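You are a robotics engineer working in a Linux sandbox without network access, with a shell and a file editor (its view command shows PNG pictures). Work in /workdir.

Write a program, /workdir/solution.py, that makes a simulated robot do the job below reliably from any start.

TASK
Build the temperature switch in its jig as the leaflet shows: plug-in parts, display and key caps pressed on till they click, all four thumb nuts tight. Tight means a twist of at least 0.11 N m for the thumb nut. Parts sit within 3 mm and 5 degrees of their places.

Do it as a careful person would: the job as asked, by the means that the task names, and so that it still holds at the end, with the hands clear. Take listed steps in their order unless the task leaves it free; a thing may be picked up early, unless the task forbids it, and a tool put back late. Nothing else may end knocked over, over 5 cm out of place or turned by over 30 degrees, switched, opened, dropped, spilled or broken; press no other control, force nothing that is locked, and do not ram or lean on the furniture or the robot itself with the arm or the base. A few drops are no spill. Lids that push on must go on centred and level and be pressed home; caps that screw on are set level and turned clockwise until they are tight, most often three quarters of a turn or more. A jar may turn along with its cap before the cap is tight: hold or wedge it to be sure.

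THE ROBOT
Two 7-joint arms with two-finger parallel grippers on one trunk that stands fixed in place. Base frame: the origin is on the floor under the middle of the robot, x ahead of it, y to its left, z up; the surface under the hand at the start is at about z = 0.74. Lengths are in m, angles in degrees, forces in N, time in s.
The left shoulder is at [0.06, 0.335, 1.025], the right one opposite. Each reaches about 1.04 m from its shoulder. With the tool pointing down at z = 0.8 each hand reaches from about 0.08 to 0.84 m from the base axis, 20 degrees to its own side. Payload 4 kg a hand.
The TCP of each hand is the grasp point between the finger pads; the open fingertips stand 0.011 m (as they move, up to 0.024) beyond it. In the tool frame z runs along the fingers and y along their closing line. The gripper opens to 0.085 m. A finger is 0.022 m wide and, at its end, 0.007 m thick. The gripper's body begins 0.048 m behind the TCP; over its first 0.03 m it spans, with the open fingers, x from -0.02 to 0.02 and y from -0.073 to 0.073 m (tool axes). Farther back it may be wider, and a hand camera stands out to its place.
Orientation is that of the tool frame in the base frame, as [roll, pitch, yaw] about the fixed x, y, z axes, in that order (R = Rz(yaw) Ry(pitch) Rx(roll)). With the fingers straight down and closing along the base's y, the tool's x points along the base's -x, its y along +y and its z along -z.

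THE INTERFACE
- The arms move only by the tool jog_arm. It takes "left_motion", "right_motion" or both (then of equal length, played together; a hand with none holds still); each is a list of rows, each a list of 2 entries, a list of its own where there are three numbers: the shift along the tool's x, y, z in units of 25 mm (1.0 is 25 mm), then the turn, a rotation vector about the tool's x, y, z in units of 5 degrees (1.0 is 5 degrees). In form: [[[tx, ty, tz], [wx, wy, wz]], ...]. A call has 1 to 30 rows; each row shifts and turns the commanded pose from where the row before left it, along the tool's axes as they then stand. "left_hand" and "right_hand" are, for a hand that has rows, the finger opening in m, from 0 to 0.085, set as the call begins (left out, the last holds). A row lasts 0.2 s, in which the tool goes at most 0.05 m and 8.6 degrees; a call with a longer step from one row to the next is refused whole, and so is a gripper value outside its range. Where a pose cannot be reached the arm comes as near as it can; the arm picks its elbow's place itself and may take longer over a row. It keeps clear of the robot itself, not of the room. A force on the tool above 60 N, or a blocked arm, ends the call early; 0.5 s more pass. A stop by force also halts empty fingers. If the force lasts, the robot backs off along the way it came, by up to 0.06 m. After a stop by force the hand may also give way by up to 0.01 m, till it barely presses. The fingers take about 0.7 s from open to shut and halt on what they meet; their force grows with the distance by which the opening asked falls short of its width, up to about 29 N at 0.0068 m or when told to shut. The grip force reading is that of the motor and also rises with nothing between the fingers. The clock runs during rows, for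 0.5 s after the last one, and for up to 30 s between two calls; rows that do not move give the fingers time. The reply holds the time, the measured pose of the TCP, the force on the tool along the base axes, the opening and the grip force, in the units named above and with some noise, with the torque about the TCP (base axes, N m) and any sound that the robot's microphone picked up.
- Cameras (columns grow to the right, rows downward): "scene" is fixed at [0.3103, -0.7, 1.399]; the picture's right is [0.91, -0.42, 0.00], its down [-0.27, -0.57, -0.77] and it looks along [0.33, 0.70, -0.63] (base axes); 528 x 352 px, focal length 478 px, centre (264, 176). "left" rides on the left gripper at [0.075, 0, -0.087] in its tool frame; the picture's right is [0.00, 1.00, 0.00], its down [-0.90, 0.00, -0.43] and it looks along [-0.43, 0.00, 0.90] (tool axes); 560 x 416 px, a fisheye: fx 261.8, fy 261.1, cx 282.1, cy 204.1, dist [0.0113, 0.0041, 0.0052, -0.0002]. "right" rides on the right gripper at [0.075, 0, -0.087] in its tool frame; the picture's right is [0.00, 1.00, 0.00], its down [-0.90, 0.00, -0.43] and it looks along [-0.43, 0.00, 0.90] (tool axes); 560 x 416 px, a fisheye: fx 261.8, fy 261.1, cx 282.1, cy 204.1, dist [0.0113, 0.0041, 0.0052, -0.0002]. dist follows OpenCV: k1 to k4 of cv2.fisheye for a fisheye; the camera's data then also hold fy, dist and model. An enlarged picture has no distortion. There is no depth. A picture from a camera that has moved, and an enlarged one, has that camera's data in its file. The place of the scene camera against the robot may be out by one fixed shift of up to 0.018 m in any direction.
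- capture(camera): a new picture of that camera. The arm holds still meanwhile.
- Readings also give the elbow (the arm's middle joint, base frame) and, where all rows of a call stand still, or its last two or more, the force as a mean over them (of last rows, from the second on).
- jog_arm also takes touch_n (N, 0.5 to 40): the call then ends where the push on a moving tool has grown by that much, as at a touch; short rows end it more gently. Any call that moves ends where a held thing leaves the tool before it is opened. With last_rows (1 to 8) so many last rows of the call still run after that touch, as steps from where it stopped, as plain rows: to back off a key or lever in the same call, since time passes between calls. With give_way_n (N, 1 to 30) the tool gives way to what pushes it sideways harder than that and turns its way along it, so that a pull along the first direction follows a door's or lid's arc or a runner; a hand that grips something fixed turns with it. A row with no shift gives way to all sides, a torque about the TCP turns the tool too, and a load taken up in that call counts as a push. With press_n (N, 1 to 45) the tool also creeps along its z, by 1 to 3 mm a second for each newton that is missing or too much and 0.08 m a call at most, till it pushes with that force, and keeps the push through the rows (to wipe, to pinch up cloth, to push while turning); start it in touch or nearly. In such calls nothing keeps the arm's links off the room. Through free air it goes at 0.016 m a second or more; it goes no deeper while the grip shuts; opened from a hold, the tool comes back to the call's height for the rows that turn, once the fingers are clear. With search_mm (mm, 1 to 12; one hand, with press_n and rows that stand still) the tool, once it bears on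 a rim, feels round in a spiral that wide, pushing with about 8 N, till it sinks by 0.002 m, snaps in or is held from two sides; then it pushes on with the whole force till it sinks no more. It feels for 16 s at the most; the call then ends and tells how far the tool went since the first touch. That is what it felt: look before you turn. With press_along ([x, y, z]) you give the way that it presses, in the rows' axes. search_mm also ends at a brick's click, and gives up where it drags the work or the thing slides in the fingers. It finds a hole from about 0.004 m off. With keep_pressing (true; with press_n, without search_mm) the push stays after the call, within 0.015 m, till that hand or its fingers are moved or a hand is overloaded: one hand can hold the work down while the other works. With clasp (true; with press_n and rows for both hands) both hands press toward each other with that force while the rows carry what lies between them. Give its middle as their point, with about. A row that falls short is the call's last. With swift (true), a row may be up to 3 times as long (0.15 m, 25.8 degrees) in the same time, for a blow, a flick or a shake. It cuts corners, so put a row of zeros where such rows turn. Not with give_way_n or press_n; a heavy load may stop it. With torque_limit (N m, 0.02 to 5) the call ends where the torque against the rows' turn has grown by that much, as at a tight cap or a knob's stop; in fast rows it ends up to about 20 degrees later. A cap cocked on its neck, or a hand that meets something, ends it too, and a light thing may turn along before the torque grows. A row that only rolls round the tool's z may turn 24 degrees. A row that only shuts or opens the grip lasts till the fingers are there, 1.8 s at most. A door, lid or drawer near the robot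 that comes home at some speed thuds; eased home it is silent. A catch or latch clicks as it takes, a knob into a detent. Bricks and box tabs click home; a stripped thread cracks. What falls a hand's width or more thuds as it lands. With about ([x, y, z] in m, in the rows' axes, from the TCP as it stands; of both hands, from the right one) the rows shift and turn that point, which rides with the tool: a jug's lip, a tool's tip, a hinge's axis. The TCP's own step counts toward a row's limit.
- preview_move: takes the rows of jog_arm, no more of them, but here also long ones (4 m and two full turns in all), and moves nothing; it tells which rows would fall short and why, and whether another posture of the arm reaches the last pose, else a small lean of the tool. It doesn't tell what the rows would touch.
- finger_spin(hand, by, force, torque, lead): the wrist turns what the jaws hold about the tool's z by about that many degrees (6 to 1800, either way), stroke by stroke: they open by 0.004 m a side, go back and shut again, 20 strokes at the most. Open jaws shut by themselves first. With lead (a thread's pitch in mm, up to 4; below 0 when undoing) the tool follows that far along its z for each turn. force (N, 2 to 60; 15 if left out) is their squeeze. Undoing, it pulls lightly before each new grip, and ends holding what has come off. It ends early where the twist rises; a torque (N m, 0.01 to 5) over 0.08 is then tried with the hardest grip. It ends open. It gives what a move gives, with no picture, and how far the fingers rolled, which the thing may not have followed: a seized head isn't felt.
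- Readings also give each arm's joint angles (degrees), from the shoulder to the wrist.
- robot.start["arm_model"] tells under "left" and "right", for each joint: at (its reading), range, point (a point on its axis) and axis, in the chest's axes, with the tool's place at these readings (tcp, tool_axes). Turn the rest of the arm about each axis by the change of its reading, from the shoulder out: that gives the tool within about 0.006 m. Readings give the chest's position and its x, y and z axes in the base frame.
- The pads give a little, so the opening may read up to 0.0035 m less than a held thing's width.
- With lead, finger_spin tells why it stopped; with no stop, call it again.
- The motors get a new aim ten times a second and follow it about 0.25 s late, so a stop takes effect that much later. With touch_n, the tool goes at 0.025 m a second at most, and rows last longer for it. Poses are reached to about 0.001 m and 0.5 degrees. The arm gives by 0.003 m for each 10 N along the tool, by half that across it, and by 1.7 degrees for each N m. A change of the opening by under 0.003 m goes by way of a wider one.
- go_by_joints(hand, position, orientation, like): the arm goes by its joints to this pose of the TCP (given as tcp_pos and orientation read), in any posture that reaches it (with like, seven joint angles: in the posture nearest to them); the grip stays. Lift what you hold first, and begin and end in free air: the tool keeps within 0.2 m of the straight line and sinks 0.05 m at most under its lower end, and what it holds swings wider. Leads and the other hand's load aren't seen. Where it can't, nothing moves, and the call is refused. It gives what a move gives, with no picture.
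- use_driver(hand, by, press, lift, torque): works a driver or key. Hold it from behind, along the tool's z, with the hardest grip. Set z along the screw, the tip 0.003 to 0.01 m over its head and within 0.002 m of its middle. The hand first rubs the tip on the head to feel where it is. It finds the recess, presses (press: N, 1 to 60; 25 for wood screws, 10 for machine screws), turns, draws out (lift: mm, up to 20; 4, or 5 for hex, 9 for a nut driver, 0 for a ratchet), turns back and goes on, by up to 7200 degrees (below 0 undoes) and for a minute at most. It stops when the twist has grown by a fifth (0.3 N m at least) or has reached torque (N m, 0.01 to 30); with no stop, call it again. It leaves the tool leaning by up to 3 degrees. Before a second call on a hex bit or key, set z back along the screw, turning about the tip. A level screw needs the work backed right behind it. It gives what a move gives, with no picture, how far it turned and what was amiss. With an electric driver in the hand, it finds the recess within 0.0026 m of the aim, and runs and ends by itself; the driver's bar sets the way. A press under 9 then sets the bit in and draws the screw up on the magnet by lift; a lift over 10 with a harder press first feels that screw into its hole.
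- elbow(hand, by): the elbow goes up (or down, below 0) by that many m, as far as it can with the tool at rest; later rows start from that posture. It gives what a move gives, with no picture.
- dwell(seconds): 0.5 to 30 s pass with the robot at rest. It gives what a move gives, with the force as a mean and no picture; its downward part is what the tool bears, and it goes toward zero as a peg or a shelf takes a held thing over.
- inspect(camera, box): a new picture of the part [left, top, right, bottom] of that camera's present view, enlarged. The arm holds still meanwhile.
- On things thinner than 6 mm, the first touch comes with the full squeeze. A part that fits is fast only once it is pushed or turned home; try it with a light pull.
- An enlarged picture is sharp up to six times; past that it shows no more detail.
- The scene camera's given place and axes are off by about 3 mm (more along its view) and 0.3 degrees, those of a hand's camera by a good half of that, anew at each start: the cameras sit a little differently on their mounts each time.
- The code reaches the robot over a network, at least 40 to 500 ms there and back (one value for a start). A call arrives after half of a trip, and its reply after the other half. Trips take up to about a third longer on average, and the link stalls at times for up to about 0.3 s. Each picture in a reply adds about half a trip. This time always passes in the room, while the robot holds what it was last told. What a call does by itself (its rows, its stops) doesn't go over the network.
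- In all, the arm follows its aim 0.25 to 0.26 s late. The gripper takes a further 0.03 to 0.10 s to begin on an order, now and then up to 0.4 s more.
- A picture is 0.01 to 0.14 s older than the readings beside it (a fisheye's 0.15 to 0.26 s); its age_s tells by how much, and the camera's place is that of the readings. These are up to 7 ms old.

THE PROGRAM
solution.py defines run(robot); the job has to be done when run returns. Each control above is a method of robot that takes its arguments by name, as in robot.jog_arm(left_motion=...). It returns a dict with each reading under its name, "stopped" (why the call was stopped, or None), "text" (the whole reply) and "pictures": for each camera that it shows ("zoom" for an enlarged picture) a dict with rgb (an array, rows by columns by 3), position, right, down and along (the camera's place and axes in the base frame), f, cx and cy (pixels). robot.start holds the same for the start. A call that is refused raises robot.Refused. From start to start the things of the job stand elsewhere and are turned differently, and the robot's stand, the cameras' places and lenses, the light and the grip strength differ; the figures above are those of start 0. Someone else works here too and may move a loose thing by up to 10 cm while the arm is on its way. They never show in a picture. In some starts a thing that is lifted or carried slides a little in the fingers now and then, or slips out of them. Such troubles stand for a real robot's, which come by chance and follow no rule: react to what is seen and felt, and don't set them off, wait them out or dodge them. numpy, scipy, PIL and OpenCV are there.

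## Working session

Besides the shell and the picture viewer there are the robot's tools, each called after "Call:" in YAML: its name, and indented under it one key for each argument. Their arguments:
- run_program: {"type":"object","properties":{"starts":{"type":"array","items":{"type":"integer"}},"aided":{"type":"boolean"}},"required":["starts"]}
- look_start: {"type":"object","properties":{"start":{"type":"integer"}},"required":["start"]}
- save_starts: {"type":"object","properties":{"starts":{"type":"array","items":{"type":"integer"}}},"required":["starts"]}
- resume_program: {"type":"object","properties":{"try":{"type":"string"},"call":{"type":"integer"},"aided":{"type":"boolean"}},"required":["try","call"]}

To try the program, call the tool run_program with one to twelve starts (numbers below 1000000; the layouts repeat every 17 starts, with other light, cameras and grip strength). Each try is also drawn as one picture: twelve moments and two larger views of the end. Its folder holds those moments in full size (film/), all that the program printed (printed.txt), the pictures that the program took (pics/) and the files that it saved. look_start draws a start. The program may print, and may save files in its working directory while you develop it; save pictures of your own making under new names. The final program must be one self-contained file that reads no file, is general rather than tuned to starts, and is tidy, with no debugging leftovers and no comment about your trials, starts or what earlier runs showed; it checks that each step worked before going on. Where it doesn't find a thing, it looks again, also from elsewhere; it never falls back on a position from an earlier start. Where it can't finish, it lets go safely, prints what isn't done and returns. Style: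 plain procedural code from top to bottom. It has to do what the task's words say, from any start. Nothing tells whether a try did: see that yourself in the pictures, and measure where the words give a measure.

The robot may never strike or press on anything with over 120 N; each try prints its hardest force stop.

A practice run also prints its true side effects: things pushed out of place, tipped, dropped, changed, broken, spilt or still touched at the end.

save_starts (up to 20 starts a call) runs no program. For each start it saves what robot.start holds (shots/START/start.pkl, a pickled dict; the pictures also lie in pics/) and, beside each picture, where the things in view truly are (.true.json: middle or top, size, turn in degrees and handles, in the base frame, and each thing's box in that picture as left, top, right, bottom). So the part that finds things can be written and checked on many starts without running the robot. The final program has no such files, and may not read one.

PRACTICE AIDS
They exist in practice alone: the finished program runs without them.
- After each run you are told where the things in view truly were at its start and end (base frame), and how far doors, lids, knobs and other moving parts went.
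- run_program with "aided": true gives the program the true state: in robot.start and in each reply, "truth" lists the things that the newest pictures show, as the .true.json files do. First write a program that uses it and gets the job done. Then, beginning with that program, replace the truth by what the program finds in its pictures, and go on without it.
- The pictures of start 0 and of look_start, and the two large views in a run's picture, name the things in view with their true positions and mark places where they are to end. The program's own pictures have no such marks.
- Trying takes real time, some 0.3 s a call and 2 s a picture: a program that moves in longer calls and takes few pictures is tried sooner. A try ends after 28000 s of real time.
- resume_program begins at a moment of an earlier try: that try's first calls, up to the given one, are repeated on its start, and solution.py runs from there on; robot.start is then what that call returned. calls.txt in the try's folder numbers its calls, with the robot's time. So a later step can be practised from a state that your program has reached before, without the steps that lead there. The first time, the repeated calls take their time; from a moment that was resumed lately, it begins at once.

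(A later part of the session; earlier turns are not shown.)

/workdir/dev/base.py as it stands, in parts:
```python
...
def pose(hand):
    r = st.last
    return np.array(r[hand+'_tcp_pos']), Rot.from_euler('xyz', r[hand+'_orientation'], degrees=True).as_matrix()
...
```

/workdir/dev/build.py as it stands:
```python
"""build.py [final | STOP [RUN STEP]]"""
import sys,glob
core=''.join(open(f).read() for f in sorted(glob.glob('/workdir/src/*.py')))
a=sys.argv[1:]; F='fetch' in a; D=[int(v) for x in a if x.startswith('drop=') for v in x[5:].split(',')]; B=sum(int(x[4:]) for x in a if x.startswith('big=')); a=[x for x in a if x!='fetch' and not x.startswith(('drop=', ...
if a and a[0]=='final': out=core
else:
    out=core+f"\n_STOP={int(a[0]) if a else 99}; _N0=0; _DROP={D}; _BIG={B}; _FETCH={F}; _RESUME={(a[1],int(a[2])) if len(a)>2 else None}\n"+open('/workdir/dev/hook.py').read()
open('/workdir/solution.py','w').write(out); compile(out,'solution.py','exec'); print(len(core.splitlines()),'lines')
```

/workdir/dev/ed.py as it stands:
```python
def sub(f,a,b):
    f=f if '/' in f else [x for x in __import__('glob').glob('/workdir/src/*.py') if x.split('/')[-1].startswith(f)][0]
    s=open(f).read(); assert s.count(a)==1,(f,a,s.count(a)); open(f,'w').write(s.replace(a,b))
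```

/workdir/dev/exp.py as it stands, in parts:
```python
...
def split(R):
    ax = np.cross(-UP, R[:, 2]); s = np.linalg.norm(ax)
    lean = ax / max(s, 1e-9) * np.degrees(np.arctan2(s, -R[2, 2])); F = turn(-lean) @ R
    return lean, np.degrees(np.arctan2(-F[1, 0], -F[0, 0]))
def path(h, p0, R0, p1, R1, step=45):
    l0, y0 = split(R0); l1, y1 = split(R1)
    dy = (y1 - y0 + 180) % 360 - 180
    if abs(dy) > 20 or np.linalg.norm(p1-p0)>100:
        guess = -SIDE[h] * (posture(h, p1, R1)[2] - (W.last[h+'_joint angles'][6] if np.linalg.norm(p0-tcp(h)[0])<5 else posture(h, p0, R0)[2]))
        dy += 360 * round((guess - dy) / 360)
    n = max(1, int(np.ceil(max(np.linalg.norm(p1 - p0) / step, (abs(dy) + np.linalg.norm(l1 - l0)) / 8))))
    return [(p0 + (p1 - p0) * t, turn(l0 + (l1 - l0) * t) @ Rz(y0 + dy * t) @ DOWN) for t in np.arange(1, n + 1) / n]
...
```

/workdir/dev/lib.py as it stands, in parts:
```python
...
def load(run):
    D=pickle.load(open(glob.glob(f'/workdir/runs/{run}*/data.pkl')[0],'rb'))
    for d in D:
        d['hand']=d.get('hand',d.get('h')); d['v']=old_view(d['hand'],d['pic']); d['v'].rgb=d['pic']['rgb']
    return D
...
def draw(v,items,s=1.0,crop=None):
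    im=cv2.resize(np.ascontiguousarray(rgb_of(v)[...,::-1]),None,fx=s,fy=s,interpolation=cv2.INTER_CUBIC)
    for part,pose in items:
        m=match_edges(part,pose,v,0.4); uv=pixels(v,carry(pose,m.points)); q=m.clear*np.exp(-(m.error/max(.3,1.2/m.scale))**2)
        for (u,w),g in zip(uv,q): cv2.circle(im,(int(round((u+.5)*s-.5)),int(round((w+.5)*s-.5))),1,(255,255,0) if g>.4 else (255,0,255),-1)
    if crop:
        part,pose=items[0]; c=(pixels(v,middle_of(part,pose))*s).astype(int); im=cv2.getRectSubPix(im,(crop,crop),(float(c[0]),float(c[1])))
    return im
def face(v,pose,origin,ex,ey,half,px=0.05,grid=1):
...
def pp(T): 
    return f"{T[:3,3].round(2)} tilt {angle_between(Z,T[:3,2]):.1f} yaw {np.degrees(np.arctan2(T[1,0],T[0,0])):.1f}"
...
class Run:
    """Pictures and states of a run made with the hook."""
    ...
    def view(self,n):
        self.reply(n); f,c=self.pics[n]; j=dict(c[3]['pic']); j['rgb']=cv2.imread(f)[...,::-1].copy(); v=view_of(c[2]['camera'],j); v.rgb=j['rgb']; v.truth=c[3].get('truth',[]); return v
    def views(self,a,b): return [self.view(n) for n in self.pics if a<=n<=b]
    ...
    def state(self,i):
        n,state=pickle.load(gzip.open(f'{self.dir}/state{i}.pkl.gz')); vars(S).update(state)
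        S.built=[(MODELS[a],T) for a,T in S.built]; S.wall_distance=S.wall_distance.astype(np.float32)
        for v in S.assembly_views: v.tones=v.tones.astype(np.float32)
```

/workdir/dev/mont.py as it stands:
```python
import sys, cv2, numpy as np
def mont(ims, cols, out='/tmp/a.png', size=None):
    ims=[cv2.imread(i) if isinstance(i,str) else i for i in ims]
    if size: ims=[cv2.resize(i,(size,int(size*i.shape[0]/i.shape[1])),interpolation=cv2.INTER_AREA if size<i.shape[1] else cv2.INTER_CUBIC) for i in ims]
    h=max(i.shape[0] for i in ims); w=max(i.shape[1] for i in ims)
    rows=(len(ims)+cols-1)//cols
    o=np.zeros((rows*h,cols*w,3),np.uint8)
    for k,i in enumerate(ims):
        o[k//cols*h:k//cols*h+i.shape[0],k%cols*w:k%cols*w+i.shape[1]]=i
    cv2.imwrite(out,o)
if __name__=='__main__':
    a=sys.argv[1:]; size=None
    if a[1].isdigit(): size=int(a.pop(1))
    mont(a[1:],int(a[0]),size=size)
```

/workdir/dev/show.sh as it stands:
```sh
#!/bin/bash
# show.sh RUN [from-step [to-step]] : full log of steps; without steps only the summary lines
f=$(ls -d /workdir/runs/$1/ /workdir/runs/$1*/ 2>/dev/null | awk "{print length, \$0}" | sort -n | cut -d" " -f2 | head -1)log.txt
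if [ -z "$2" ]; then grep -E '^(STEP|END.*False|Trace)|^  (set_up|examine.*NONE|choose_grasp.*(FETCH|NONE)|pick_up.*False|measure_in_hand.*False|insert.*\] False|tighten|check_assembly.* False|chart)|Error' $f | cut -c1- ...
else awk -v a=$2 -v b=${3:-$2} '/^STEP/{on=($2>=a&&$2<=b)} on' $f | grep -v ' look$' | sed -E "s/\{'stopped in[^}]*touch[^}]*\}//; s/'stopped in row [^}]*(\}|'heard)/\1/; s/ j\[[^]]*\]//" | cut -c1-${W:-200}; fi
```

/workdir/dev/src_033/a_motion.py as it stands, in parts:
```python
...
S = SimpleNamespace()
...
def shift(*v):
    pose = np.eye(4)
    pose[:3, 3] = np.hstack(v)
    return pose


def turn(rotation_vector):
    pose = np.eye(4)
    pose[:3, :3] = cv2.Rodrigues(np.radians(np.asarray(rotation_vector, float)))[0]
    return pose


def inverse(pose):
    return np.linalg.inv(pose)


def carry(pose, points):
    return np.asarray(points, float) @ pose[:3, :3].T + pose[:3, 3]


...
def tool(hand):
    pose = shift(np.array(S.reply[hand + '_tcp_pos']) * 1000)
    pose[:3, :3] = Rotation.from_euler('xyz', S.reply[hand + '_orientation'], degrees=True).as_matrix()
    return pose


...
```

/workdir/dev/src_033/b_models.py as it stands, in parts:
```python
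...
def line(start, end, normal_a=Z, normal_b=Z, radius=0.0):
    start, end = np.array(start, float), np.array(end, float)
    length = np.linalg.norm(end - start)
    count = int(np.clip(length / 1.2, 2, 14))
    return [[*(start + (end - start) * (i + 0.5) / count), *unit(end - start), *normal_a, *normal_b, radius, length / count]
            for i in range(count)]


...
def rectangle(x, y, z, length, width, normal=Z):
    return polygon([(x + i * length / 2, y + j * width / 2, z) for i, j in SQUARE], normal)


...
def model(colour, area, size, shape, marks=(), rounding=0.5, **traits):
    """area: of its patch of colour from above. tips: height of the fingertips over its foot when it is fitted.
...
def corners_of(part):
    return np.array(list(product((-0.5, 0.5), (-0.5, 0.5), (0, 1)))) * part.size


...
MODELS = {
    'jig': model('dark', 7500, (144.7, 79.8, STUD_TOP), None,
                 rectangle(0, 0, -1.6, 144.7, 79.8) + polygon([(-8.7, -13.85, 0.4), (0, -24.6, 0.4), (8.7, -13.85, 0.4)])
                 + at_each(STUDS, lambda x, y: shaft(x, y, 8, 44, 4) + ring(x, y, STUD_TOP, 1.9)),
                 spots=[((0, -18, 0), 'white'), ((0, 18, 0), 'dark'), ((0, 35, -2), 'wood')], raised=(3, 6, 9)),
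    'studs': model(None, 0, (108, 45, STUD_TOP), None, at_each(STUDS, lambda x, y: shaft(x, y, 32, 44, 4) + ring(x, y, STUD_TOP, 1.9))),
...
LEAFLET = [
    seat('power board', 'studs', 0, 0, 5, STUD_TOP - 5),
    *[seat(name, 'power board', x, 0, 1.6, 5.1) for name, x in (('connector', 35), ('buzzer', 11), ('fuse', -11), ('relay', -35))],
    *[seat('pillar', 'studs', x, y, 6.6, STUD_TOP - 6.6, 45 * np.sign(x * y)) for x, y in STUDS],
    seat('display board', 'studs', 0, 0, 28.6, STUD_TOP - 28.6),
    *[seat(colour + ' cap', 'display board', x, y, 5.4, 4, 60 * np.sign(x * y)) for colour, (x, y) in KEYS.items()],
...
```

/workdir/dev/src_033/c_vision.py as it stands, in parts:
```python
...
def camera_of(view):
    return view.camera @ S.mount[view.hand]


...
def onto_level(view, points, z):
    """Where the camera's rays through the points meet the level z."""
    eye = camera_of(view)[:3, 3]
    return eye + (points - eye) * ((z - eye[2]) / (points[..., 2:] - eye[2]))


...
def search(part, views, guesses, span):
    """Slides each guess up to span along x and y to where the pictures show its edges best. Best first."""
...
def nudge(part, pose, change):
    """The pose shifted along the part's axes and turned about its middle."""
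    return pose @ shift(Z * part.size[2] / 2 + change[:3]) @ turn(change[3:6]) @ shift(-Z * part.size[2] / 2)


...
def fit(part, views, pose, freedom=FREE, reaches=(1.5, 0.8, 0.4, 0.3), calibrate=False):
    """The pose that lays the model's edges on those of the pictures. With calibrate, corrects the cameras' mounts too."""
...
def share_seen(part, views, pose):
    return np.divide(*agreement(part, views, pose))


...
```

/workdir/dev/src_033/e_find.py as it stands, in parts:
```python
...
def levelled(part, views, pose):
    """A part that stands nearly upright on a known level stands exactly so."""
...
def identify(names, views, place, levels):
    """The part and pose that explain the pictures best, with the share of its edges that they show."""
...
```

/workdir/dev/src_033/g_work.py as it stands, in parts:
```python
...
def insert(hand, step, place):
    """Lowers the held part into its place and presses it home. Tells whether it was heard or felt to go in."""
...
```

```bash
cd /workdir; W=150 dev/show.sh 033_start62 3 | grep -v '_hand.: 85' | sed -n 1,22p; grep -B1 'measure_in_hand.*False' runs/033_start62/log.txt runs/033_start64/log.txt | cut -c1-100
```

```text
STEP 3 fuse call 142 t 319.2
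  identify [0.8s] ['fuse'] 2v at [731.12  55.15 759.9 ] -> fuse 0.91 [730.88  54.25 750.99] tilt 0.2 yaw -104.9
  examine [0.9s] fuse -> fuse [730.94  54.23 750.9 ] tilt 0.0 yaw -105.0
  choose_grasp [3.2s] left cost 47.2 FETCH up [0. 0. 1.] gap 15 w 5.7 [727.55  55.14 784.9 ] lean [-2.1 -7.7] yaw 165.0
    #147 t335 l r14 {'left_hand': 14.7} [720.3  57.2 842. ] lean [-1.9 -7.7] yaw 165.0 F[0.5, -0.6, -0.3] w14.4  
    #148 t338 l r9 {'touch_n': 5} [725.3  55.  808.2] lean [-1.9 -7.7] yaw 165.0 F[-0.6, 0.6, -0.1] w14.4  
    #150 t341 l r8 {'touch_n': 4} [727.4  54.5 785.1] lean [-2.  -7.5] yaw 164.5 F[-0.2, 0.9, 0.5] w14.4  
    #151 t343 l r3 {'left_hand': 0.0} [727.5  54.4 785.4] lean [-2.  -7.6] yaw 164.5 F[-0.8, 0.3, 0.4] w5.5  
    #152 t344 l r4  [727.3  54.6 790.8] lean [-2.  -7.6] yaw 164.5 F[-0.3, 0.1, -0.2] w5.5  
  pick_up [0.1s] True share 0.77 [-1.2   0.   34.25] tilt 172.0 yaw 90.0
  choose_spot [1.1s] [536.55 -39.07 784.99] lean [-2.1 -7.7] yaw 165.0 rise 0.0
    #153 t349 l r14  [528.8 -37.6 851.4] lean [-2.1 -7.7] yaw 165.0 F[-0.7, 0.2, -0.8] w5.5  
    #154 t353 l r9 {'touch_n': 5} [536.2 -38.4 799. ] lean [-2.  -7.6] yaw 165.0 F[-0.6, -0.1, -0.5] w5.5  
    #155 t356 l r14 {'touch_n': 2} [536.6 -39.  785.4] lean [-2.1 -7.7] yaw 165.0 F[0.8, 0.0, 0.8] w5.5  stopped in row 10 (left hand): TOUCH
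    #156 t357 l r2 {'left_hand': 13.5} [536.6 -39.  785.4] lean [-2.  -7.6] yaw 165.0 F[-0.5, 0.6, 0.4] w13.7  
    #157 t360 l r8  [529.3 -37.1 841.9] lean [-2.1 -7.7] yaw 165.0 F[-1.0, -0.4, -0.4] w13.7  
  identify [1.0s] ['fuse'] 2v at [540.05 -39.93 760.31] -> fuse 0.82 [540.01 -39.7  751.28] tilt 0.4 yaw -105.2
  examine [1.1s] fuse -> fuse [540.11 -39.68 750.9 ] tilt 0.0 yaw -105.4
  choose_grasp [0.0s] left cost 0.9 direct gap 27 w 19.0 [540.11 -39.68 782.32] lean [0. 0.] yaw 74.6
    #162 t371 l r5 {'left_hand': 27.0} [540.8 -40.1 841. ] lean [0.1 0.1] yaw 74.6 F[-0.5, -0.2, 0.5] w26.6  
    #163 t374 l r9 {'touch_n': 5} [540.2 -40.2 806. ] lean [0.1 0.1] yaw 74.7 F[-0.6, 0.1, 0.0] w26.6  
    #165 t377 l r8 {'touch_n': 4} [539.8 -39.8 782.5] lean [0.1 0.1] yaw 74.6 F[0.0, 1.0, -0.6] w26.6  
runs/033_start62/log.txt-    #170 look
runs/033_start62/log.txt:  measure_in_hand [0.2s] False [ 2.2   0.   33.02] tilt 168.7 yaw 0.0 agree
--
runs/033_start64/log.txt-    #142 look
runs/033_start64/log.txt:  measure_in_hand [0.2s] False [ 1.88  0.   33.12] tilt 169.2 yaw 0.0 agree
```

```bash
cd /workdir; W=150 dev/show.sh 033_start62 3 | grep -v '_hand.: 85' | sed -n 23,52p | cut -c1-140; cat > /tmp/t.py <<'E'
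exec(open('/workdir/dev/lib.py').read())
ims=[]
for name,ns in (('033_start62',None),('033_start64',None)):
    R=Run(name); R.state(3)
    L=open(R.dir+'/log.txt').read().split('STEP 3 ')[1].split('STEP 4 ')[0].splitlines()
    ns=[int(L[i-1].split()[0][1:]) for i,l in enumerate(L) if 'measure_in_hand' in l]
    for n in ns[:2]:
        v=R.view(n); ims.append(cv2.resize(v.rgb[...,::-1],(400,400)))
cv2.imwrite('/tmp/a.png',np.hstack(ims))
E
python3 /tmp/t.py
```

```text
    #166 t379 l r3 {'left_hand': 0.0} [539.9 -39.9 782.7] lean [0.1 0.1] yaw 74.7 F[0.5, 1.5, -0.4] w18.7  
    #167 t380 l r4  [540.4 -39.9 789.1] lean [ 0.1 -0. ] yaw 74.7 F[-0.3, -0.8, 0.3] w18.7  
  pick_up [0.1s] True share 0.85 [-0.09  0.   31.44] tilt 180.0 yaw 0.0
    #168 t384 l r11  [590.9  81.6 848.8] lean [-0.2 -0. ] yaw 90.4 F[0.0, -0.1, -0.2] w18.7  
    #169 t386 l r9 {'touch_n': 5} [591.   80.9 814.1] lean [-0.2  0.1] yaw 90.4 F[-0.1, 0.3, 0.7] w18.7  
  measure_in_hand [0.2s] False [ 2.2   0.   33.02] tilt 168.7 yaw 0.0 agree 0.76
  insert [0.2s] False clicked False err [ 0.08 -2.37 17.59]
  choose_spot [1.3s] [540.   -44.33 783.7 ] lean [11.3 -0. ] yaw 90.0 rise 0.0
    #171 t392 l r12  [539.9 -54.1 849. ] lean [11.3 -0.1] yaw 89.9 F[0.6, -0.5, 0.3] w18.7  
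    #172 t395 l r9 {'touch_n': 5} [540.3 -43.8 796.5] lean [11.3 -0.1] yaw 89.9 F[0.7, -0.1, 0.0] w18.7  
    #173 t398 l r13 {'touch_n': 2} [540.6 -44.2 782.6] lean [11.3 -0. ] yaw 89.9 F[0.4, -0.6, 1.0] w18.7  stopped in row 11 (left hand): TOU
    #174 t400 l r2 {'left_hand': 26.7} [540.6 -44.2 782.6] lean [11.3 -0. ] yaw 89.9 F[0.2, 0.0, -0.3] w26.8  
    #175 t402 l r8  [539.2 -56.8 842. ] lean [11.3 -0.1] yaw 89.9 F[-0.3, -0.3, -0.1] w26.8  
  identify [0.8s] ['fuse'] 2v at [540.6  -39.88 758.79] -> fuse 0.86 [540.12 -38.06 751.04] tilt 0.5 yaw -89.9
  examine [0.9s] fuse -> fuse [540.26 -38.02 750.9 ] tilt 0.0 yaw -89.9
  choose_grasp [0.0s] left cost 0.8 direct gap 27 w 19.0 [540.26 -38.02 782.32] lean [-0.  0.] yaw 90.1
    #180 t412 l r4 {'left_hand': 27.0} [540.  -37.8 841.4] lean [ 0.2 -0. ] yaw 89.9 F[0.0, -0.6, 0.4] w27.2  
    #181 t415 l r9 {'touch_n': 5} [539.8 -38.3 806.8] lean [ 0.2 -0. ] yaw 89.9 F[-0.4, -0.4, 0.7] w27.2  
    #183 t418 l r8 {'touch_n': 4} [539.5 -37.9 782.5] lean [-0.1 -0.1] yaw 90.2 F[-0.8, -0.6, -0.3] w27.2  
    #184 t420 l r3 {'left_hand': 0.0} [539.4 -37.8 782.4] lean [-0.1 -0.1] yaw 90.2 F[-0.3, -0.4, 0.8] w18.5  
    #185 t421 l r4  [540.4 -38.  788.2] lean [-0.1 -0. ] yaw 90.2 F[-0.1, 0.0, -0.5] w18.5  
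  pick_up [0.1s] True share 0.8 [ 0.09  0.   31.48] tilt 180.0 yaw 0.0
    #186 t424 l r11  [590.1  80.  848.1] lean [-0.1 -0.1] yaw 90.2 F[-0.4, 0.1, -0.2] w18.5  
    #187 t427 l r9 {'touch_n': 5} [590.6  81.5 813.9] lean [-0.1 -0.1] yaw 90.2 F[-0.3, 0.1, 0.2] w18.5  
  measure_in_hand [0.2s] True [-0.3  -0.03 31.48] tilt 180.0 yaw 0.0 agree 0.76
    #189 t430 l r7 {'touch_n': 4} [590.9  80.4 801.6] lean [-0.1 -0. ] yaw 90.2 F[0.8, 0.3, -0.7] w18.5  
    #190 t433 l r8 {'touch_n': 4} [590.9  80.8 795.1] lean [-0.1 -0. ] yaw 90.2 F[-0.7, -0.4, 0.1] w18.5 {'heard': 'snap'} stopped in row 8 
  insert [0.2s] True clicked True err [0.06 0.1  0.12]
    #191 t434 l r2 {'left_hand': 23.5} [590.9  80.8 795. ] lean [ 0. -0.] yaw 90.2 F[-0.2, 0.5, 0.6] w24.1  
    #192 t437 l r7  [590.8  80.6 841.8] lean [-0.1 -0.1] yaw 90.2 F[0.6, 0.0, 0.4] w24.1  
```

View /tmp/a.png

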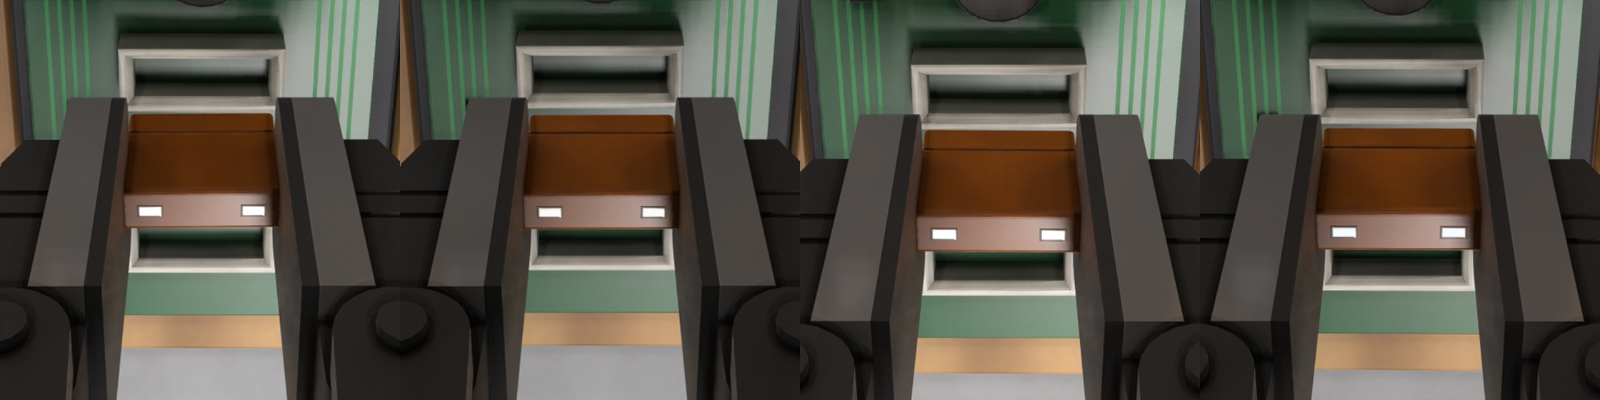

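```bash
cd /workdir; cat > dev/t24.py <<'E'
exec(open('/workdir/dev/lib.py').read())
import re
from multiprocessing import Pool
def one(name):
    out=[]; R=Run(name); L=open(R.dir+'/log.txt').read().splitlines(); step=None; held=None
    for i,l in enumerate(L):
        if l.startswith('STEP'): step=int(l.split()[1]); loaded=False
        if l.startswith('  pick_up') and '] True' in l:
            m=re.search(r'share \S+ \[(.*)\] tilt (\S+) yaw (\S+)',l); held=None
            if abs(float(m[2])-180)<.1: held=shift([float(x) for x in m[1].split()])@turn(Z*float(m[3]))@turn(X*180)
        if l.startswith('  measure_in_hand') and held is not None:
            part=MODELS[LEAFLET[step].name]
            if part.large: continue
            if not loaded: R.state(step); loaded=True
            n=int(L[i-1].split()[0][1:]); v=R.view(n); views=[v]; now=tool(v.hand); pose=now@held
            kept=fit(part,views,pose,(1,0.1,0,0,0.3,0),(1.5,0.8,0.4,0.3))
            guesses=[nudge(part,pose,np.array([0,0,-sunk,0,pitch,0])) for sunk,pitch in product(range(-6,14),(0,-2,2,-5,5,-9,9,-15,15,-25,25))]
            slid=max([fit(part,views,g,(0.3,0.1,9,0,5,0)) for _,g in search(part,views,guesses,0.5)[:6]],key=lambda o:share_seen(part,views,o))
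            b,a=(onto_level(v,carry(o,corners_of(part)),pose[2,3]) for o in (pose,slid))
            nxt=[x for x in L[i:i+14] if x.startswith('  insert')]
            out.append((name,n,LEAFLET[step].name,round(np.linalg.norm(a-b,axis=1).max(),1),round(share_seen(part,views,kept),2),round(share_seen(part,views,slid),2),pp(inverse(now)@slid),l.split()[2],nxt[0].split()[2] if nxt else ''))
    return out
names=[os.path.basename(d) for p in sys.argv[1:] for d in sorted(glob.glob(f'/workdir/runs/{p}_*'))]
with Pool(4) as P: A=[r for o in P.map(one,names) for r in o]
pickle.dump(A,open('/tmp/t24.pkl','wb'))
print(len(A))
for r in A:
    if r[3]>1.7: print(*r)
for nm in sorted({r[2] for r in A}): k=np.array([r[4] for r in A if r[2]==nm and r[3]<=1.7]); print(nm,len(k),k.min(),np.median(k))
E
nproc; time python3 dev/t24.py 022 023 024 033 2>&1 | cut -c1-150
```

```text
2
399
022_start39 150 fuse 2.0 0.76 0.83 [ 1.24  0.46 31.9 ] tilt 174.6 yaw 180.0 True True
023_start40 215 fuse 3.9 0.6 0.86 [ 0.9  -0.01 34.98] tilt 171.6 yaw -0.0 False False
023_start48 504 yellow cap 1.9 0.7 0.71 [ 1.16  0.11 25.  ] tilt 176.5 yaw 0.0 True True
023_start49 97 connector 2.1 0.72 0.83 [ 1.32 -0.43 32.41] tilt 177.2 yaw 180.0 False False
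023_start49 115 connector 1.8 0.73 0.77 [ 0.06 -0.41 30.21] tilt 177.5 yaw 180.0 True True
024_start49 453 fuse 1.8 0.76 0.81 [ 1.15  0.05 33.12] tilt 174.0 yaw 180.0 True True
033_start53 100 connector 1.8 0.76 0.84 [ 0.67 -0.02 31.93] tilt 176.9 yaw 180.0 True True
033_start57 476 blue cap 1.8 0.55 0.68 [ 0.05  0.17 30.48] tilt 177.0 yaw -0.0 True True
033_start58 397 yellow cap 1.9 0.76 0.74 [-0.32 -0.11 27.81] tilt 176.0 yaw 0.0 True True
033_start62 170 fuse 3.6 0.68 0.76 [ 2.2   0.   33.01] tilt 168.7 yaw -0.0 False False
033_start64 142 fuse 3.5 0.69 0.76 [ 2.03  0.01 32.83] tilt 169.4 yaw -0.0 False False
blue cap 21 0.62 0.68
buzzer 25 0.64 0.73
connector 23 0.61 0.72
display 22 0.68 0.82
fuse 23 0.66 0.73
green cap 22 0.53 0.69
nut 81 0.67 0.77
pillar 103 0.54 0.78
red cap 22 0.59 0.69
relay 26 0.58 0.675
yellow cap 20 0.56 0.7
real	0m43.244s
user	1m22.143s
sys	0m1.596s
```

```bash
cd /workdir; cat > /tmp/t.py <<'E'
exec(open('/workdir/dev/lib.py').read())
ims=[]; part=MODELS['fuse']
R=Run('033_start62'); R.state(3)
V=R.views(176,179); th=identify(['fuse'],V,np.array([540.6,-39.88,758.8]),np.array([S.mat])); pose=levelled(part,V,th[2]); print(pp(pose))
for v in V:
    s=np.sign(carry(inverse(pose),camera_of(v)[:3,3])[0]); ims.append(face(v,pose,(s*2.85,0,9),Y,Z,(12,12),0.06)); ims.append(draw(v,[(part,pose)],2,400))
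cv2.imwrite('/tmp/a.png',np.hstack([cv2.resize(i,(400,400)) for i in ims]))
E
python3 /tmp/t.py
```

```text
[540.26 -38.02 750.9 ] tilt 0.0 yaw -89.9
```

View /tmp/a.png

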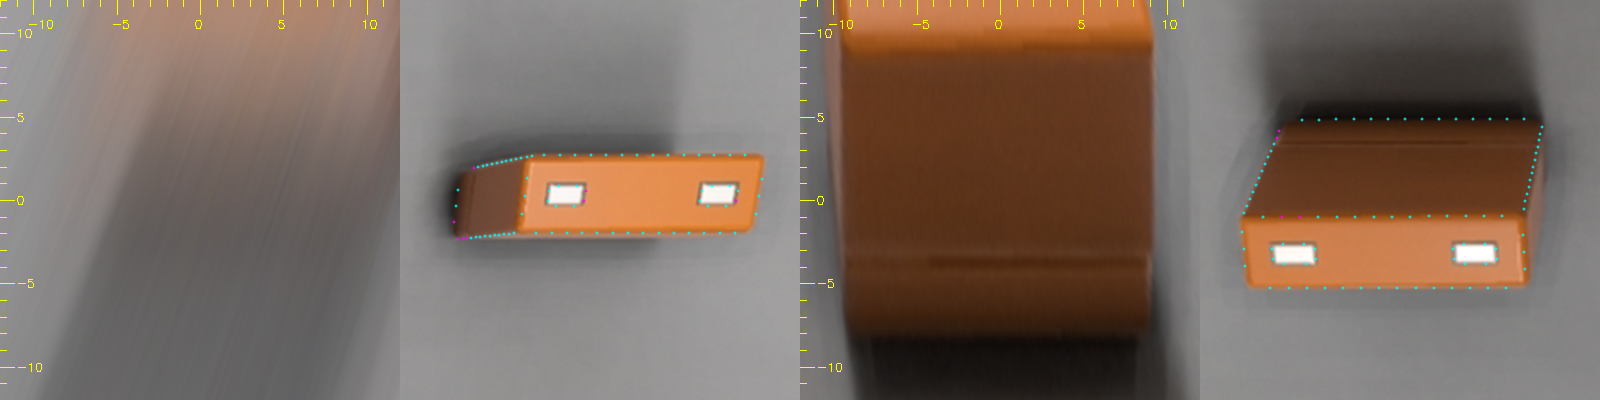

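```bash
cd /workdir; python3 - <<'E'
import sys; sys.path.insert(0,'dev')
from ed import sub
sub('b_','''    'fuse': model('orange', 160, (5.7, 19, 18), block, rectangle(0, 6, 18, 1.45, 2.85) + rectangle(0, -6, 18, 1.45, 2.85),
                  1, tips=7.5, either_way=True),''','''    'fuse': model('orange', 160, (5.7, 19, 18), block,
                  [row for i in (1, -1) for row in rectangle(0, 6 * i, 18, 1.45, 2.85) + line((2.7 * i, -9, 5.3), (2.7 * i, 9, 5.3), i * X, i * X)],
                  1, tips=7.5, either_way=True),''')
E
sed -i "s/if part.large: continue/if part.large or os.environ.get('ONLY',LEAFLET[step].name)!=LEAFLET[step].name: continue/" dev/t24.py; ONLY=fuse python3 dev/t24.py 022 023 024 033 2>&1 | cut -c1-150
```

```text
28
023_start40 215 fuse 1.9 0.63 0.8 [-0.82 -0.02 34.4 ] tilt 178.8 yaw -0.0 False False
fuse 27 0.69 0.75
```

```bash
cd /workdir; python3 dev/t24.py 022 023 024 033 > /dev/null 2>&1; python3 - <<'E'
import pickle
A=pickle.load(open('/tmp/t24.pkl','rb'))
for r in A:
    if r[3]>1.0 and r[5]-r[4]>0.1 or r[3]>=2 or r[8]=='False': print(*r)
E
```

```text
022_start34 191 relay 1.2 0.67 0.84 [ 0.21  0.02 32.49] tilt 177.8 yaw -0.0 True True
022_start34 368 yellow cap 1.2 0.56 0.78 [ 0.05 -0.15 28.54] tilt 175.6 yaw -0.0 True True
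022_start43 225 fuse 1.4 0.69 0.82 [ 0.38  0.43 32.72] tilt 175.4 yaw 180.0 True True
023_start35 152 relay 1.2 0.66 0.81 [-0.51 -0.45 32.52] tilt 177.6 yaw -0.0 True True
023_start35 343 green cap 1.1 0.53 0.64 [-0.48 -0.24 28.19] tilt 175.6 yaw 180.0 True True
023_start40 215 fuse 1.9 0.63 0.8 [-0.82 -0.02 34.4 ] tilt 178.8 yaw -0.0 False False
023_start44 163 relay 1.3 0.58 0.75 [ 0.91 -0.04 30.15] tilt 177.6 yaw 180.0 True True
023_start46 178 relay 1.7 0.7 0.84 [ 0.34  0.06 29.93] tilt 178.0 yaw -0.0 True True
023_start48 209 relay 1.1 0.61 0.82 [ 0.73  0.03 29.74] tilt 177.7 yaw 180.0 True True
023_start48 589 display 1.6 0.68 0.85 [-0.53 -0.16 31.03] tilt 179.8 yaw -0.0 True True
023_start49 97 connector 2.1 0.72 0.83 [ 1.32 -0.43 32.41] tilt 177.2 yaw 180.0 False False
023_start50 547 red cap 1.4 0.59 0.7 [-0.26  0.16 28.23] tilt 175.2 yaw 180.0 True True
024_start13 568 pillar 1.3 0.75 0.86 [-0.02  0.21 36.1 ] tilt 179.1 yaw 180.0 True 
024_start13 577 pillar 1.3 0.78 0.86 [-0.04  0.22 36.05] tilt 179.0 yaw 180.0 True False
024_start4 510 blue cap 1.2 0.69 0.8 [-0.05 -0.08 28.94] tilt 175.7 yaw 0.0 True True
024_start46 377 yellow cap 1.3 0.64 0.84 [ 0.54 -0.31 27.72] tilt 176.7 yaw 0.0 True True
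024_start8 188 relay 1.1 0.66 0.83 [-0.07  0.08 31.79] tilt 177.7 yaw -0.0 True True
033_start55 429 yellow cap 1.5 0.66 0.77 [ 0.58 -0.33 27.93] tilt 175.8 yaw -0.0 True True
033_start57 476 blue cap 1.8 0.55 0.68 [ 0.05  0.17 30.48] tilt 177.0 yaw -0.0 True True
033_start59 184 relay 1.2 0.72 0.85 [ 1.31  0.07 29.52] tilt 178.0 yaw -0.0 True True
033_start62 170 fuse 0.3 0.71 0.74 [-0.46 -0.01 32.43] tilt 179.3 yaw -0.0 False False
033_start64 142 fuse 0.4 0.72 0.75 [-0.06  0.04 31.67] tilt 179.3 yaw -0.0 False False
033_start64 185 relay 1.2 0.71 0.84 [-0.35  0.08 31.3 ] tilt 178.3 yaw -0.0 True True
033_start64 336 green cap 1.1 0.65 0.76 [ 0.04 -0.2  28.21] tilt 175.5 yaw 180.0 True True
```

```bash
cd /workdir; python3 dev/build.py drop=1,5,10,14
```

```text
1453 lines
```

Call:
run_program:
  starts: [1,10,13,8,46,49,35,9]
  aided: true

```text
start 1: the program ran to its end; ended at 1966 s after 844 calls; force stops 0; side effects: none; picture: runs/034_start1/film.png
truly, at the start (base frame, m): power board middle [0.58, 0.23, 0.763], turned -90.0 degrees; board pillar middle [0.486, -0.032, 0.762], turned 159.0 degrees; board pillar middle [0.765, 0.074, 0.762], turned -21.0 degrees; board pillar middle [0.593, -0.194, 0.762], turned 88.0 degrees; board pillar middle [0.591, -0.225, 0.762], turned -176.0 degrees; display board middle [0.664, 0.23, 0.765], turned -90.0 degrees; case cover middle [0.756, 0.353, 0.771], turned 15.0 degrees; plug-in relay middle [0.587, 0.419, 0.759], turned 97.0 degrees; blade fuse middle [0.727, 0.201, 0.76], turned 94.0 degrees; buzzer middle [0.667, -0.005, 0.758], turned -75.0 degrees; output connector middle [0.722, 0.127, 0.759], turned 77.0 degrees; display module middle [0.548, -0.047, 0.757], turned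 -114.0 degrees; key cap middle [0.809, -0.204, 0.746], turned 127.0 degrees; key cap middle [0.516, 0.217, 0.757], turned 146.0 degrees; key cap middle [0.59, -0.139, 0.757], turned -13.0 degrees; key cap middle [0.716, -0.182, 0.757], turned 54.0 degrees
truly, at the end (base frame, m): power board middle [0.59, 0.071, 0.765], turned -90.0 degrees; board pillar middle [0.611, 0.019, 0.775], turned 175.0 degrees; board pillar middle [0.57, 0.122, 0.775], turned -22.0 degrees; board pillar middle [0.611, 0.122, 0.775], turned -139.0 degrees; board pillar middle [0.57, 0.019, 0.775], turned -157.0 degrees; display board middle [0.591, 0.07, 0.79], turned -90.0 degrees; case cover middle [0.756, 0.353, 0.771], turned 15.0 degrees; plug-in relay middle [0.59, 0.106, 0.772], turned -89.0 degrees; blade fuse middle [0.59, 0.082, 0.773], turned 90.0 degrees; buzzer middle [0.59, 0.06, 0.771], turned -111.0 degrees; output connector middle [0.59, 0.036, 0.772], turned 90.0 degrees; display module middle [0.548, -0.047, 0.757], turned -114.0 degrees; key cap middle [0.646, 0.256, 0.756], turned -123.0 degrees; key cap middle [0.579, 0.104, 0.797], turned 177.0 degrees; key cap middle [0.602, 0.036, 0.797], turned -165.0 degrees; key cap middle [0.579, 0.036, 0.797], turned 140.0 degrees
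Not done: red cap, display, cover, nut, nut, nut, nut

start 10: the program ran to its end; ended at 812 s after 249 calls; force stops 0; side effects: none; picture: runs/034_start10/film.png
truly, at the start (base frame, m): power board middle [0.58, 0.08, 0.763], turned -90.0 degrees; board pillar middle [0.706, -0.311, 0.762], turned 65.0 degrees; board pillar middle [0.647, -0.126, 0.762], turned -32.0 degrees; board pillar middle [0.547, 0.0, 0.762], turned -18.0 degrees; board pillar middle [0.616, -0.4, 0.762], turned 119.0 degrees; display board middle [0.664, 0.08, 0.765], turned -90.0 degrees; case cover middle [0.755, 0.08, 0.771], turned -90.0 degrees; plug-in relay middle [0.662, 0.276, 0.759], turned 141.0 degrees; blade fuse middle [0.51, 0.107, 0.76], turned -135.0 degrees; buzzer middle [0.683, 0.19, 0.758], turned -177.0 degrees; output connector middle [0.517, -0.013, 0.759], turned 97.0 degrees; display module middle [0.765, -0.249, 0.757], turned 33.0 degrees; key cap middle [0.667, -0.063, 0.757], turned 160.0 degrees; key cap middle [0.569, -0.29, 0.757], turned 165.0 degrees; key cap middle [0.575, -0.26, 0.757], turned 153.0 degrees; key cap middle [0.504, -0.23, 0.757], turned -5.0 degrees
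truly, at the end (base frame, m): power board middle [0.591, -0.078, 0.765], turned -90.0 degrees; board pillar middle [0.706, -0.311, 0.762], turned 65.0 degrees; board pillar middle [0.647, -0.126, 0.762], turned -32.0 degrees; board pillar middle [0.547, 0.0, 0.762], turned -18.0 degrees; board pillar middle [0.616, -0.4, 0.762], turned 119.0 degrees; display board middle [0.664, 0.08, 0.765], turned -90.0 degrees; case cover middle [0.755, 0.08, 0.771], turned -90.0 degrees; blade fuse middle [0.51, 0.107, 0.76], turned -135.0 degrees; buzzer middle [0.683, 0.19, 0.758], turned -177.0 degrees; output connector middle [0.68, -0.241, 0.761], turned -179.0 degrees; display module middle [0.765, -0.249, 0.757], turned 33.0 degrees; key cap middle [0.667, -0.063, 0.757], turned 160.0 degrees; key cap middle [0.569, -0.29, 0.757], turned 165.0 degrees; key cap middle [0.575, -0.26, 0.757], turned 153.0 degrees; key cap middle [0.504, -0.23, 0.757], turned -5.0 degrees; thumb nut middle [0.707, -0.429, 0.756], turned -18.0 degrees
Not done: connector, buzzer, fuse, relay, pillar, pillar, pillar, pillar, display board, green cap, yellow cap, blue cap, red cap, display, cover, nut, nut, nut, nut

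start 13: the program ran to its end; ended at 4211 s after 1512 calls; force stops 0; side effects: none; picture: runs/034_start13/film.png
truly, at the start (base frame, m): power board middle [0.58, 0.18, 0.763], turned -90.0 degrees; board pillar middle [0.651, -0.32, 0.762], turned 114.0 degrees; board pillar middle [0.576, -0.077, 0.762], turned -114.0 degrees; board pillar middle [0.651, -0.011, 0.762], turned 99.0 degrees; board pillar middle [0.715, -0.115, 0.762], turned -171.0 degrees; display board middle [0.664, 0.18, 0.765], turned -90.0 degrees; case cover middle [0.755, 0.18, 0.771], turned -90.0 degrees; plug-in relay middle [0.51, 0.136, 0.759], turned -174.0 degrees; blade fuse middle [0.816, 0.254, 0.749], turned 31.0 degrees; buzzer middle [0.588, 0.38, 0.758], turned -45.0 degrees; output connector middle [0.74, 0.345, 0.759], turned -119.0 degrees; display module middle [0.561, -0.123, 0.757], turned 3.0 degrees; key cap middle [0.738, 0.07, 0.757], turned 90.0 degrees; key cap middle [0.732, -0.186, 0.757], turned 58.0 degrees; key cap middle [0.673, -0.179, 0.757], turned -155.0 degrees; key cap middle [0.688, -0.003, 0.757], turned 133.0 degrees
truly, at the end (base frame, m): power board middle [0.59, 0.02, 0.765], turned -91.0 degrees; board pillar middle [0.569, -0.032, 0.775], turned 143.0 degrees; board pillar middle [0.571, 0.072, 0.775], turned 119.0 degrees; board pillar middle [0.61, -0.033, 0.775], turned 68.0 degrees; board pillar middle [0.611, 0.071, 0.775], turned -121.0 degrees; display board middle [0.591, 0.019, 0.79], turned -91.0 degrees; case cover middle [0.591, 0.02, 0.777], turned -91.0 degrees; plug-in relay middle [0.591, 0.055, 0.772], turned -91.0 degrees; blade fuse middle [0.591, 0.031, 0.773], turned -91.0 degrees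; buzzer middle [0.59, 0.009, 0.771], turned -120.0 degrees; output connector middle [0.59, -0.015, 0.772], turned 89.0 degrees; display module middle [0.591, 0.019, 0.793], turned 90.0 degrees; key cap middle [0.58, 0.053, 0.797], turned -170.0 degrees; key cap middle [0.602, -0.015, 0.797], turned 111.0 degrees; key cap middle [0.579, -0.015, 0.797], turned 76.0 degrees; thumb nut middle [0.592, 0.048, 0.803], turned -1.0 degrees
Not done: nut

start 8: the program ran to its end; ended at 1950 s after 720 calls; force stops 0; side effects: none; picture: runs/034_start8/film.png
truly, at the start (base frame, m): power board middle [0.58, 0.13, 0.763], turned -90.0 degrees; board pillar middle [0.721, -0.095, 0.762], turned 131.0 degrees; board pillar middle [0.494, -0.098, 0.762], turned 47.0 degrees; board pillar middle [0.537, -0.059, 0.762], turned -138.0 degrees; board pillar middle [0.53, -0.032, 0.762], turned -145.0 degrees; display board middle [0.664, 0.13, 0.765], turned -90.0 degrees; case cover middle [0.755, 0.13, 0.771], turned -90.0 degrees; plug-in relay middle [0.695, 0.295, 0.759], turned -30.0 degrees; blade fuse middle [0.763, 0.246, 0.76], turned -42.0 degrees; buzzer middle [0.594, 0.314, 0.758], turned -68.0 degrees; output connector middle [0.575, 0.216, 0.759], turned 147.0 degrees; display module middle [0.68, -0.035, 0.757], turned 57.0 degrees; key cap middle [0.516, -0.157, 0.757], turned 64.0 degrees; key cap middle [0.596, -0.127, 0.757], turned -157.0 degrees; key cap middle [0.755, -0.257, 0.757], turned -25.0 degrees; key cap middle [0.499, 0.077, 0.757], turned 28.0 degrees
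truly, at the end (base frame, m): power board middle [0.591, -0.03, 0.765], turned -90.0 degrees; board pillar middle [0.611, 0.022, 0.774], turned 118.0 degrees; board pillar middle [0.571, -0.082, 0.774], turned 30.0 degrees; board pillar middle [0.612, -0.082, 0.774], turned -173.0 degrees; board pillar middle [0.57, 0.022, 0.774], turned -58.0 degrees; display board middle [0.59, -0.029, 0.79], turned -90.0 degrees; case cover middle [0.755, 0.13, 0.771], turned -90.0 degrees; plug-in relay middle [0.591, 0.005, 0.772], turned -90.0 degrees; blade fuse middle [0.591, -0.019, 0.773], turned -90.0 degrees; buzzer middle [0.591, -0.041, 0.771], turned -125.0 degrees; output connector middle [0.591, -0.065, 0.772], turned 90.0 degrees; display module middle [0.68, -0.035, 0.757], turned 57.0 degrees; key cap middle [0.516, -0.157, 0.757], turned 64.0 degrees; key cap middle [0.583, -0.047, 0.794], turned -42.0 degrees; key cap middle [0.602, -0.063, 0.797], turned -157.0 degrees; key cap middle [0.579, -0.063, 0.797], turned -147.0 degrees
Not done: blue cap, red cap, display, cover, nut, nut, nut, nut

start 46: the program ran to its end; ended at 2817 s after 980 calls; force stops 0; side effects: none; picture: runs/034_start46/film.png
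truly, at the start (base frame, m): power board middle [0.58, 0.23, 0.763], turned -90.0 degrees; board pillar middle [0.692, -0.26, 0.762], turned -178.0 degrees; board pillar middle [0.526, -0.011, 0.762], turned 23.0 degrees; board pillar middle [0.668, 0.033, 0.762], turned -137.0 degrees; board pillar middle [0.524, 0.041, 0.762], turned 41.0 degrees; display board middle [0.664, 0.23, 0.765], turned -90.0 degrees; case cover middle [0.672, 0.419, 0.771], turned -170.0 degrees; plug-in relay middle [0.524, 0.091, 0.759], turned -29.0 degrees; blade fuse middle [0.769, 0.16, 0.76], turned -22.0 degrees; buzzer middle [0.529, 0.216, 0.758], turned 118.0 degrees; output connector middle [0.489, 0.219, 0.759], turned -122.0 degrees; display module middle [0.636, -0.1, 0.757], turned -84.0 degrees; key cap middle [0.771, -0.218, 0.757], turned 4.0 degrees; key cap middle [0.782, -0.111, 0.757], turned -138.0 degrees; key cap middle [0.744, -0.109, 0.757], turned 65.0 degrees; key cap middle [0.743, -0.182, 0.757], turned 30.0 degrees
truly, at the end (base frame, m): power board middle [0.59, 0.072, 0.765], turned -89.0 degrees; board pillar middle [0.57, 0.019, 0.775], turned -154.0 degrees; board pillar middle [0.569, 0.123, 0.775], turned 37.0 degrees; board pillar middle [0.611, 0.02, 0.775], turned -162.0 degrees; board pillar middle [0.609, 0.123, 0.775], turned 143.0 degrees; display board middle [0.59, 0.072, 0.79], turned -89.0 degrees; case cover middle [0.59, 0.071, 0.777], turned -90.0 degrees; plug-in relay middle [0.59, 0.107, 0.772], turned -90.0 degrees; blade fuse middle [0.59, 0.083, 0.773], turned 90.0 degrees; buzzer middle [0.59, 0.061, 0.771], turned 67.0 degrees; output connector middle [0.591, 0.037, 0.772], turned -89.0 degrees; display module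 middle [0.59, 0.072, 0.793], turned -90.0 degrees; key cap middle [0.601, 0.106, 0.797], turned 6.0 degrees; key cap middle [0.578, 0.106, 0.797], turned 172.0 degrees; key cap middle [0.602, 0.038, 0.797], turned 3.0 degrees; key cap middle [0.579, 0.038, 0.797], turned 68.0 degrees
The temperature switch is built.

start 49: the program ran to its end; ended at 2824 s after 1239 calls; force stops 0; side effects: none; picture: runs/034_start49/film.png
truly, at the start (base frame, m): power board middle [0.58, 0.23, 0.763], turned -90.0 degrees; board pillar middle [0.5, 0.084, 0.762], turned 166.0 degrees; board pillar middle [0.751, 0.041, 0.762], turned 125.0 degrees; board pillar middle [0.598, -0.233, 0.762], turned 105.0 degrees; board pillar middle [0.63, -0.219, 0.762], turned -146.0 degrees; display board middle [0.664, 0.23, 0.765], turned -90.0 degrees; case cover middle [0.677, 0.412, 0.771], turned -22.0 degrees; plug-in relay middle [0.731, 0.244, 0.759], turned -113.0 degrees; blade fuse middle [0.779, 0.269, 0.76], turned -55.0 degrees; buzzer middle [0.704, 0.123, 0.758], turned 39.0 degrees; output connector middle [0.778, 0.095, 0.759], turned -140.0 degrees; display module middle [0.49, -0.062, 0.757], turned 103.0 degrees; key cap middle [0.756, 0.19, 0.757], turned -8.0 degrees; key cap middle [0.786, -0.076, 0.757], turned 168.0 degrees; key cap middle [0.644, -0.256, 0.757], turned -82.0 degrees; key cap middle [0.732, 0.077, 0.757], turned 117.0 degrees
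truly, at the end (base frame, m): power board middle [0.591, 0.07, 0.765], turned -90.0 degrees; board pillar middle [0.611, 0.122, 0.775], turned 143.0 degrees; board pillar middle [0.57, 0.019, 0.775], turned -173.0 degrees; board pillar middle [0.57, 0.122, 0.775], turned 8.0 degrees; display board middle [0.59, 0.07, 0.79], turned -90.0 degrees; case cover middle [0.677, 0.412, 0.771], turned -22.0 degrees; plug-in relay middle [0.591, 0.105, 0.772], turned -89.0 degrees; blade fuse middle [0.591, 0.081, 0.773], turned 90.0 degrees; buzzer middle [0.591, 0.059, 0.771], turned -10.0 degrees; output connector middle [0.591, 0.035, 0.772], turned 90.0 degrees; display module middle [0.636, 0.112, 0.76], turned 79.0 degrees; key cap middle [0.601, 0.104, 0.797], turned 74.0 degrees; key cap middle [0.578, 0.104, 0.797], turned -132.0 degrees; key cap middle [0.602, 0.036, 0.797], turned 172.0 degrees; thumb nut middle [0.535, -0.139, 0.756], turned -133.0 degrees; thumb nut middle [0.698, -0.218, 0.756], turned 30.0 degrees
Not done: display, cover, nut, nut, nut, nut

start 35: the program ran to its end; ended at 3614 s after 1482 calls; force stops 0; side effects: none; picture: runs/034_start35/film.png
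truly, at the start (base frame, m): power board middle [0.58, 0.23, 0.763], turned -90.0 degrees; board pillar middle [0.486, -0.032, 0.762], turned 159.0 degrees; board pillar middle [0.765, 0.074, 0.762], turned -21.0 degrees; board pillar middle [0.593, -0.194, 0.762], turned 88.0 degrees; board pillar middle [0.591, -0.225, 0.762], turned -176.0 degrees; display board middle [0.664, 0.23, 0.765], turned -90.0 degrees; case cover middle [0.756, 0.353, 0.771], turned 15.0 degrees; plug-in relay middle [0.587, 0.419, 0.759], turned 97.0 degrees; blade fuse middle [0.727, 0.201, 0.76], turned 94.0 degrees; buzzer middle [0.667, -0.005, 0.758], turned -75.0 degrees; output connector middle [0.722, 0.127, 0.759], turned 77.0 degrees; display module middle [0.548, -0.047, 0.757], turned -114.0 degrees; key cap middle [0.809, -0.204, 0.746], turned 127.0 degrees; key cap middle [0.516, 0.217, 0.757], turned 146.0 degrees; key cap middle [0.59, -0.139, 0.757], turned -13.0 degrees; key cap middle [0.716, -0.182, 0.757], turned 54.0 degrees
truly, at the end (base frame, m): power board middle [0.591, 0.07, 0.765], turned -90.0 degrees; board pillar middle [0.57, 0.122, 0.775], turned -169.0 degrees; board pillar middle [0.611, 0.018, 0.775], turned 158.0 degrees; board pillar middle [0.57, 0.018, 0.775], turned -164.0 degrees; board pillar middle [0.612, 0.122, 0.775], turned -23.0 degrees; display board middle [0.591, 0.069, 0.79], turned -90.0 degrees; case cover middle [0.756, 0.353, 0.771], turned 15.0 degrees; plug-in relay middle [0.591, 0.105, 0.772], turned -90.0 degrees; blade fuse middle [0.591, 0.081, 0.773], turned 90.0 degrees; buzzer middle [0.591, 0.059, 0.771], turned -116.0 degrees; output connector middle [0.591, 0.035, 0.772], turned -90.0 degrees; display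 module middle [0.548, -0.047, 0.757], turned -114.0 degrees; key cap middle [0.58, 0.34, 0.756], turned -120.0 degrees; key cap middle [0.58, 0.103, 0.797], turned -65.0 degrees; key cap middle [0.603, 0.035, 0.797], turned -59.0 degrees; key cap middle [0.58, 0.035, 0.797], turned 145.0 degrees
Not done: red cap, display, cover, nut, nut, nut, nut

start 9: the program ran to its end; ended at 3868 s after 1372 calls; force stops 0; side effects: none; picture: runs/034_start9/film.png
truly, at the start (base frame, m): power board middle [0.63, 0.08, 0.763], turned -90.0 degrees; board pillar middle [0.742, -0.214, 0.762], turned -152.0 degrees; board pillar middle [0.754, -0.306, 0.762], turned -17.0 degrees; board pillar middle [0.761, -0.42, 0.762], turned -67.0 degrees; board pillar middle [0.723, -0.041, 0.762], turned 4.0 degrees; display board middle [0.714, 0.08, 0.765], turned -90.0 degrees; case cover middle [0.805, 0.08, 0.771], turned -90.0 degrees; plug-in relay middle [0.764, -0.13, 0.759], turned 99.0 degrees; blade fuse middle [0.563, -0.089, 0.76], turned -85.0 degrees; buzzer middle [0.622, 0.164, 0.758], turned -84.0 degrees; output connector middle [0.863, 0.202, 0.748], turned 30.0 degrees; display module middle [0.565, 0.013, 0.757], turned 133.0 degrees; key cap middle [0.624, -0.273, 0.757], turned 71.0 degrees; key cap middle [0.628, -0.358, 0.757], turned 126.0 degrees; key cap middle [0.618, -0.325, 0.757], turned 125.0 degrees; key cap middle [0.71, -0.43, 0.757], turned -143.0 degrees
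truly, at the end (base frame, m): power board middle [0.64, -0.079, 0.765], turned -89.0 degrees; board pillar middle [0.62, -0.132, 0.775], turned -99.0 degrees; board pillar middle [0.618, -0.028, 0.775], turned -68.0 degrees; board pillar middle [0.659, -0.028, 0.775], turned 84.0 degrees; display board middle [0.64, -0.08, 0.79], turned -89.0 degrees; case cover middle [0.639, -0.08, 0.777], turned -90.0 degrees; plug-in relay middle [0.639, -0.044, 0.772], turned -89.0 degrees; blade fuse middle [0.639, -0.068, 0.773], turned -89.0 degrees; buzzer middle [0.64, -0.09, 0.771], turned -46.0 degrees; output connector middle [0.64, -0.114, 0.772], turned -89.0 degrees; display module middle [0.64, -0.08, 0.793], turned 91.0 degrees; key cap middle [0.651, -0.045, 0.797], turned 155.0 degrees; key cap middle [0.628, -0.046, 0.797], turned -33.0 degrees; key cap middle [0.652, -0.113, 0.797], turned 21.0 degrees; key cap middle [0.629, -0.114, 0.797], turned -50.0 degrees; thumb nut middle [0.619, -0.028, 0.803], turned -133.0 degrees
The temperature switch is built.
```

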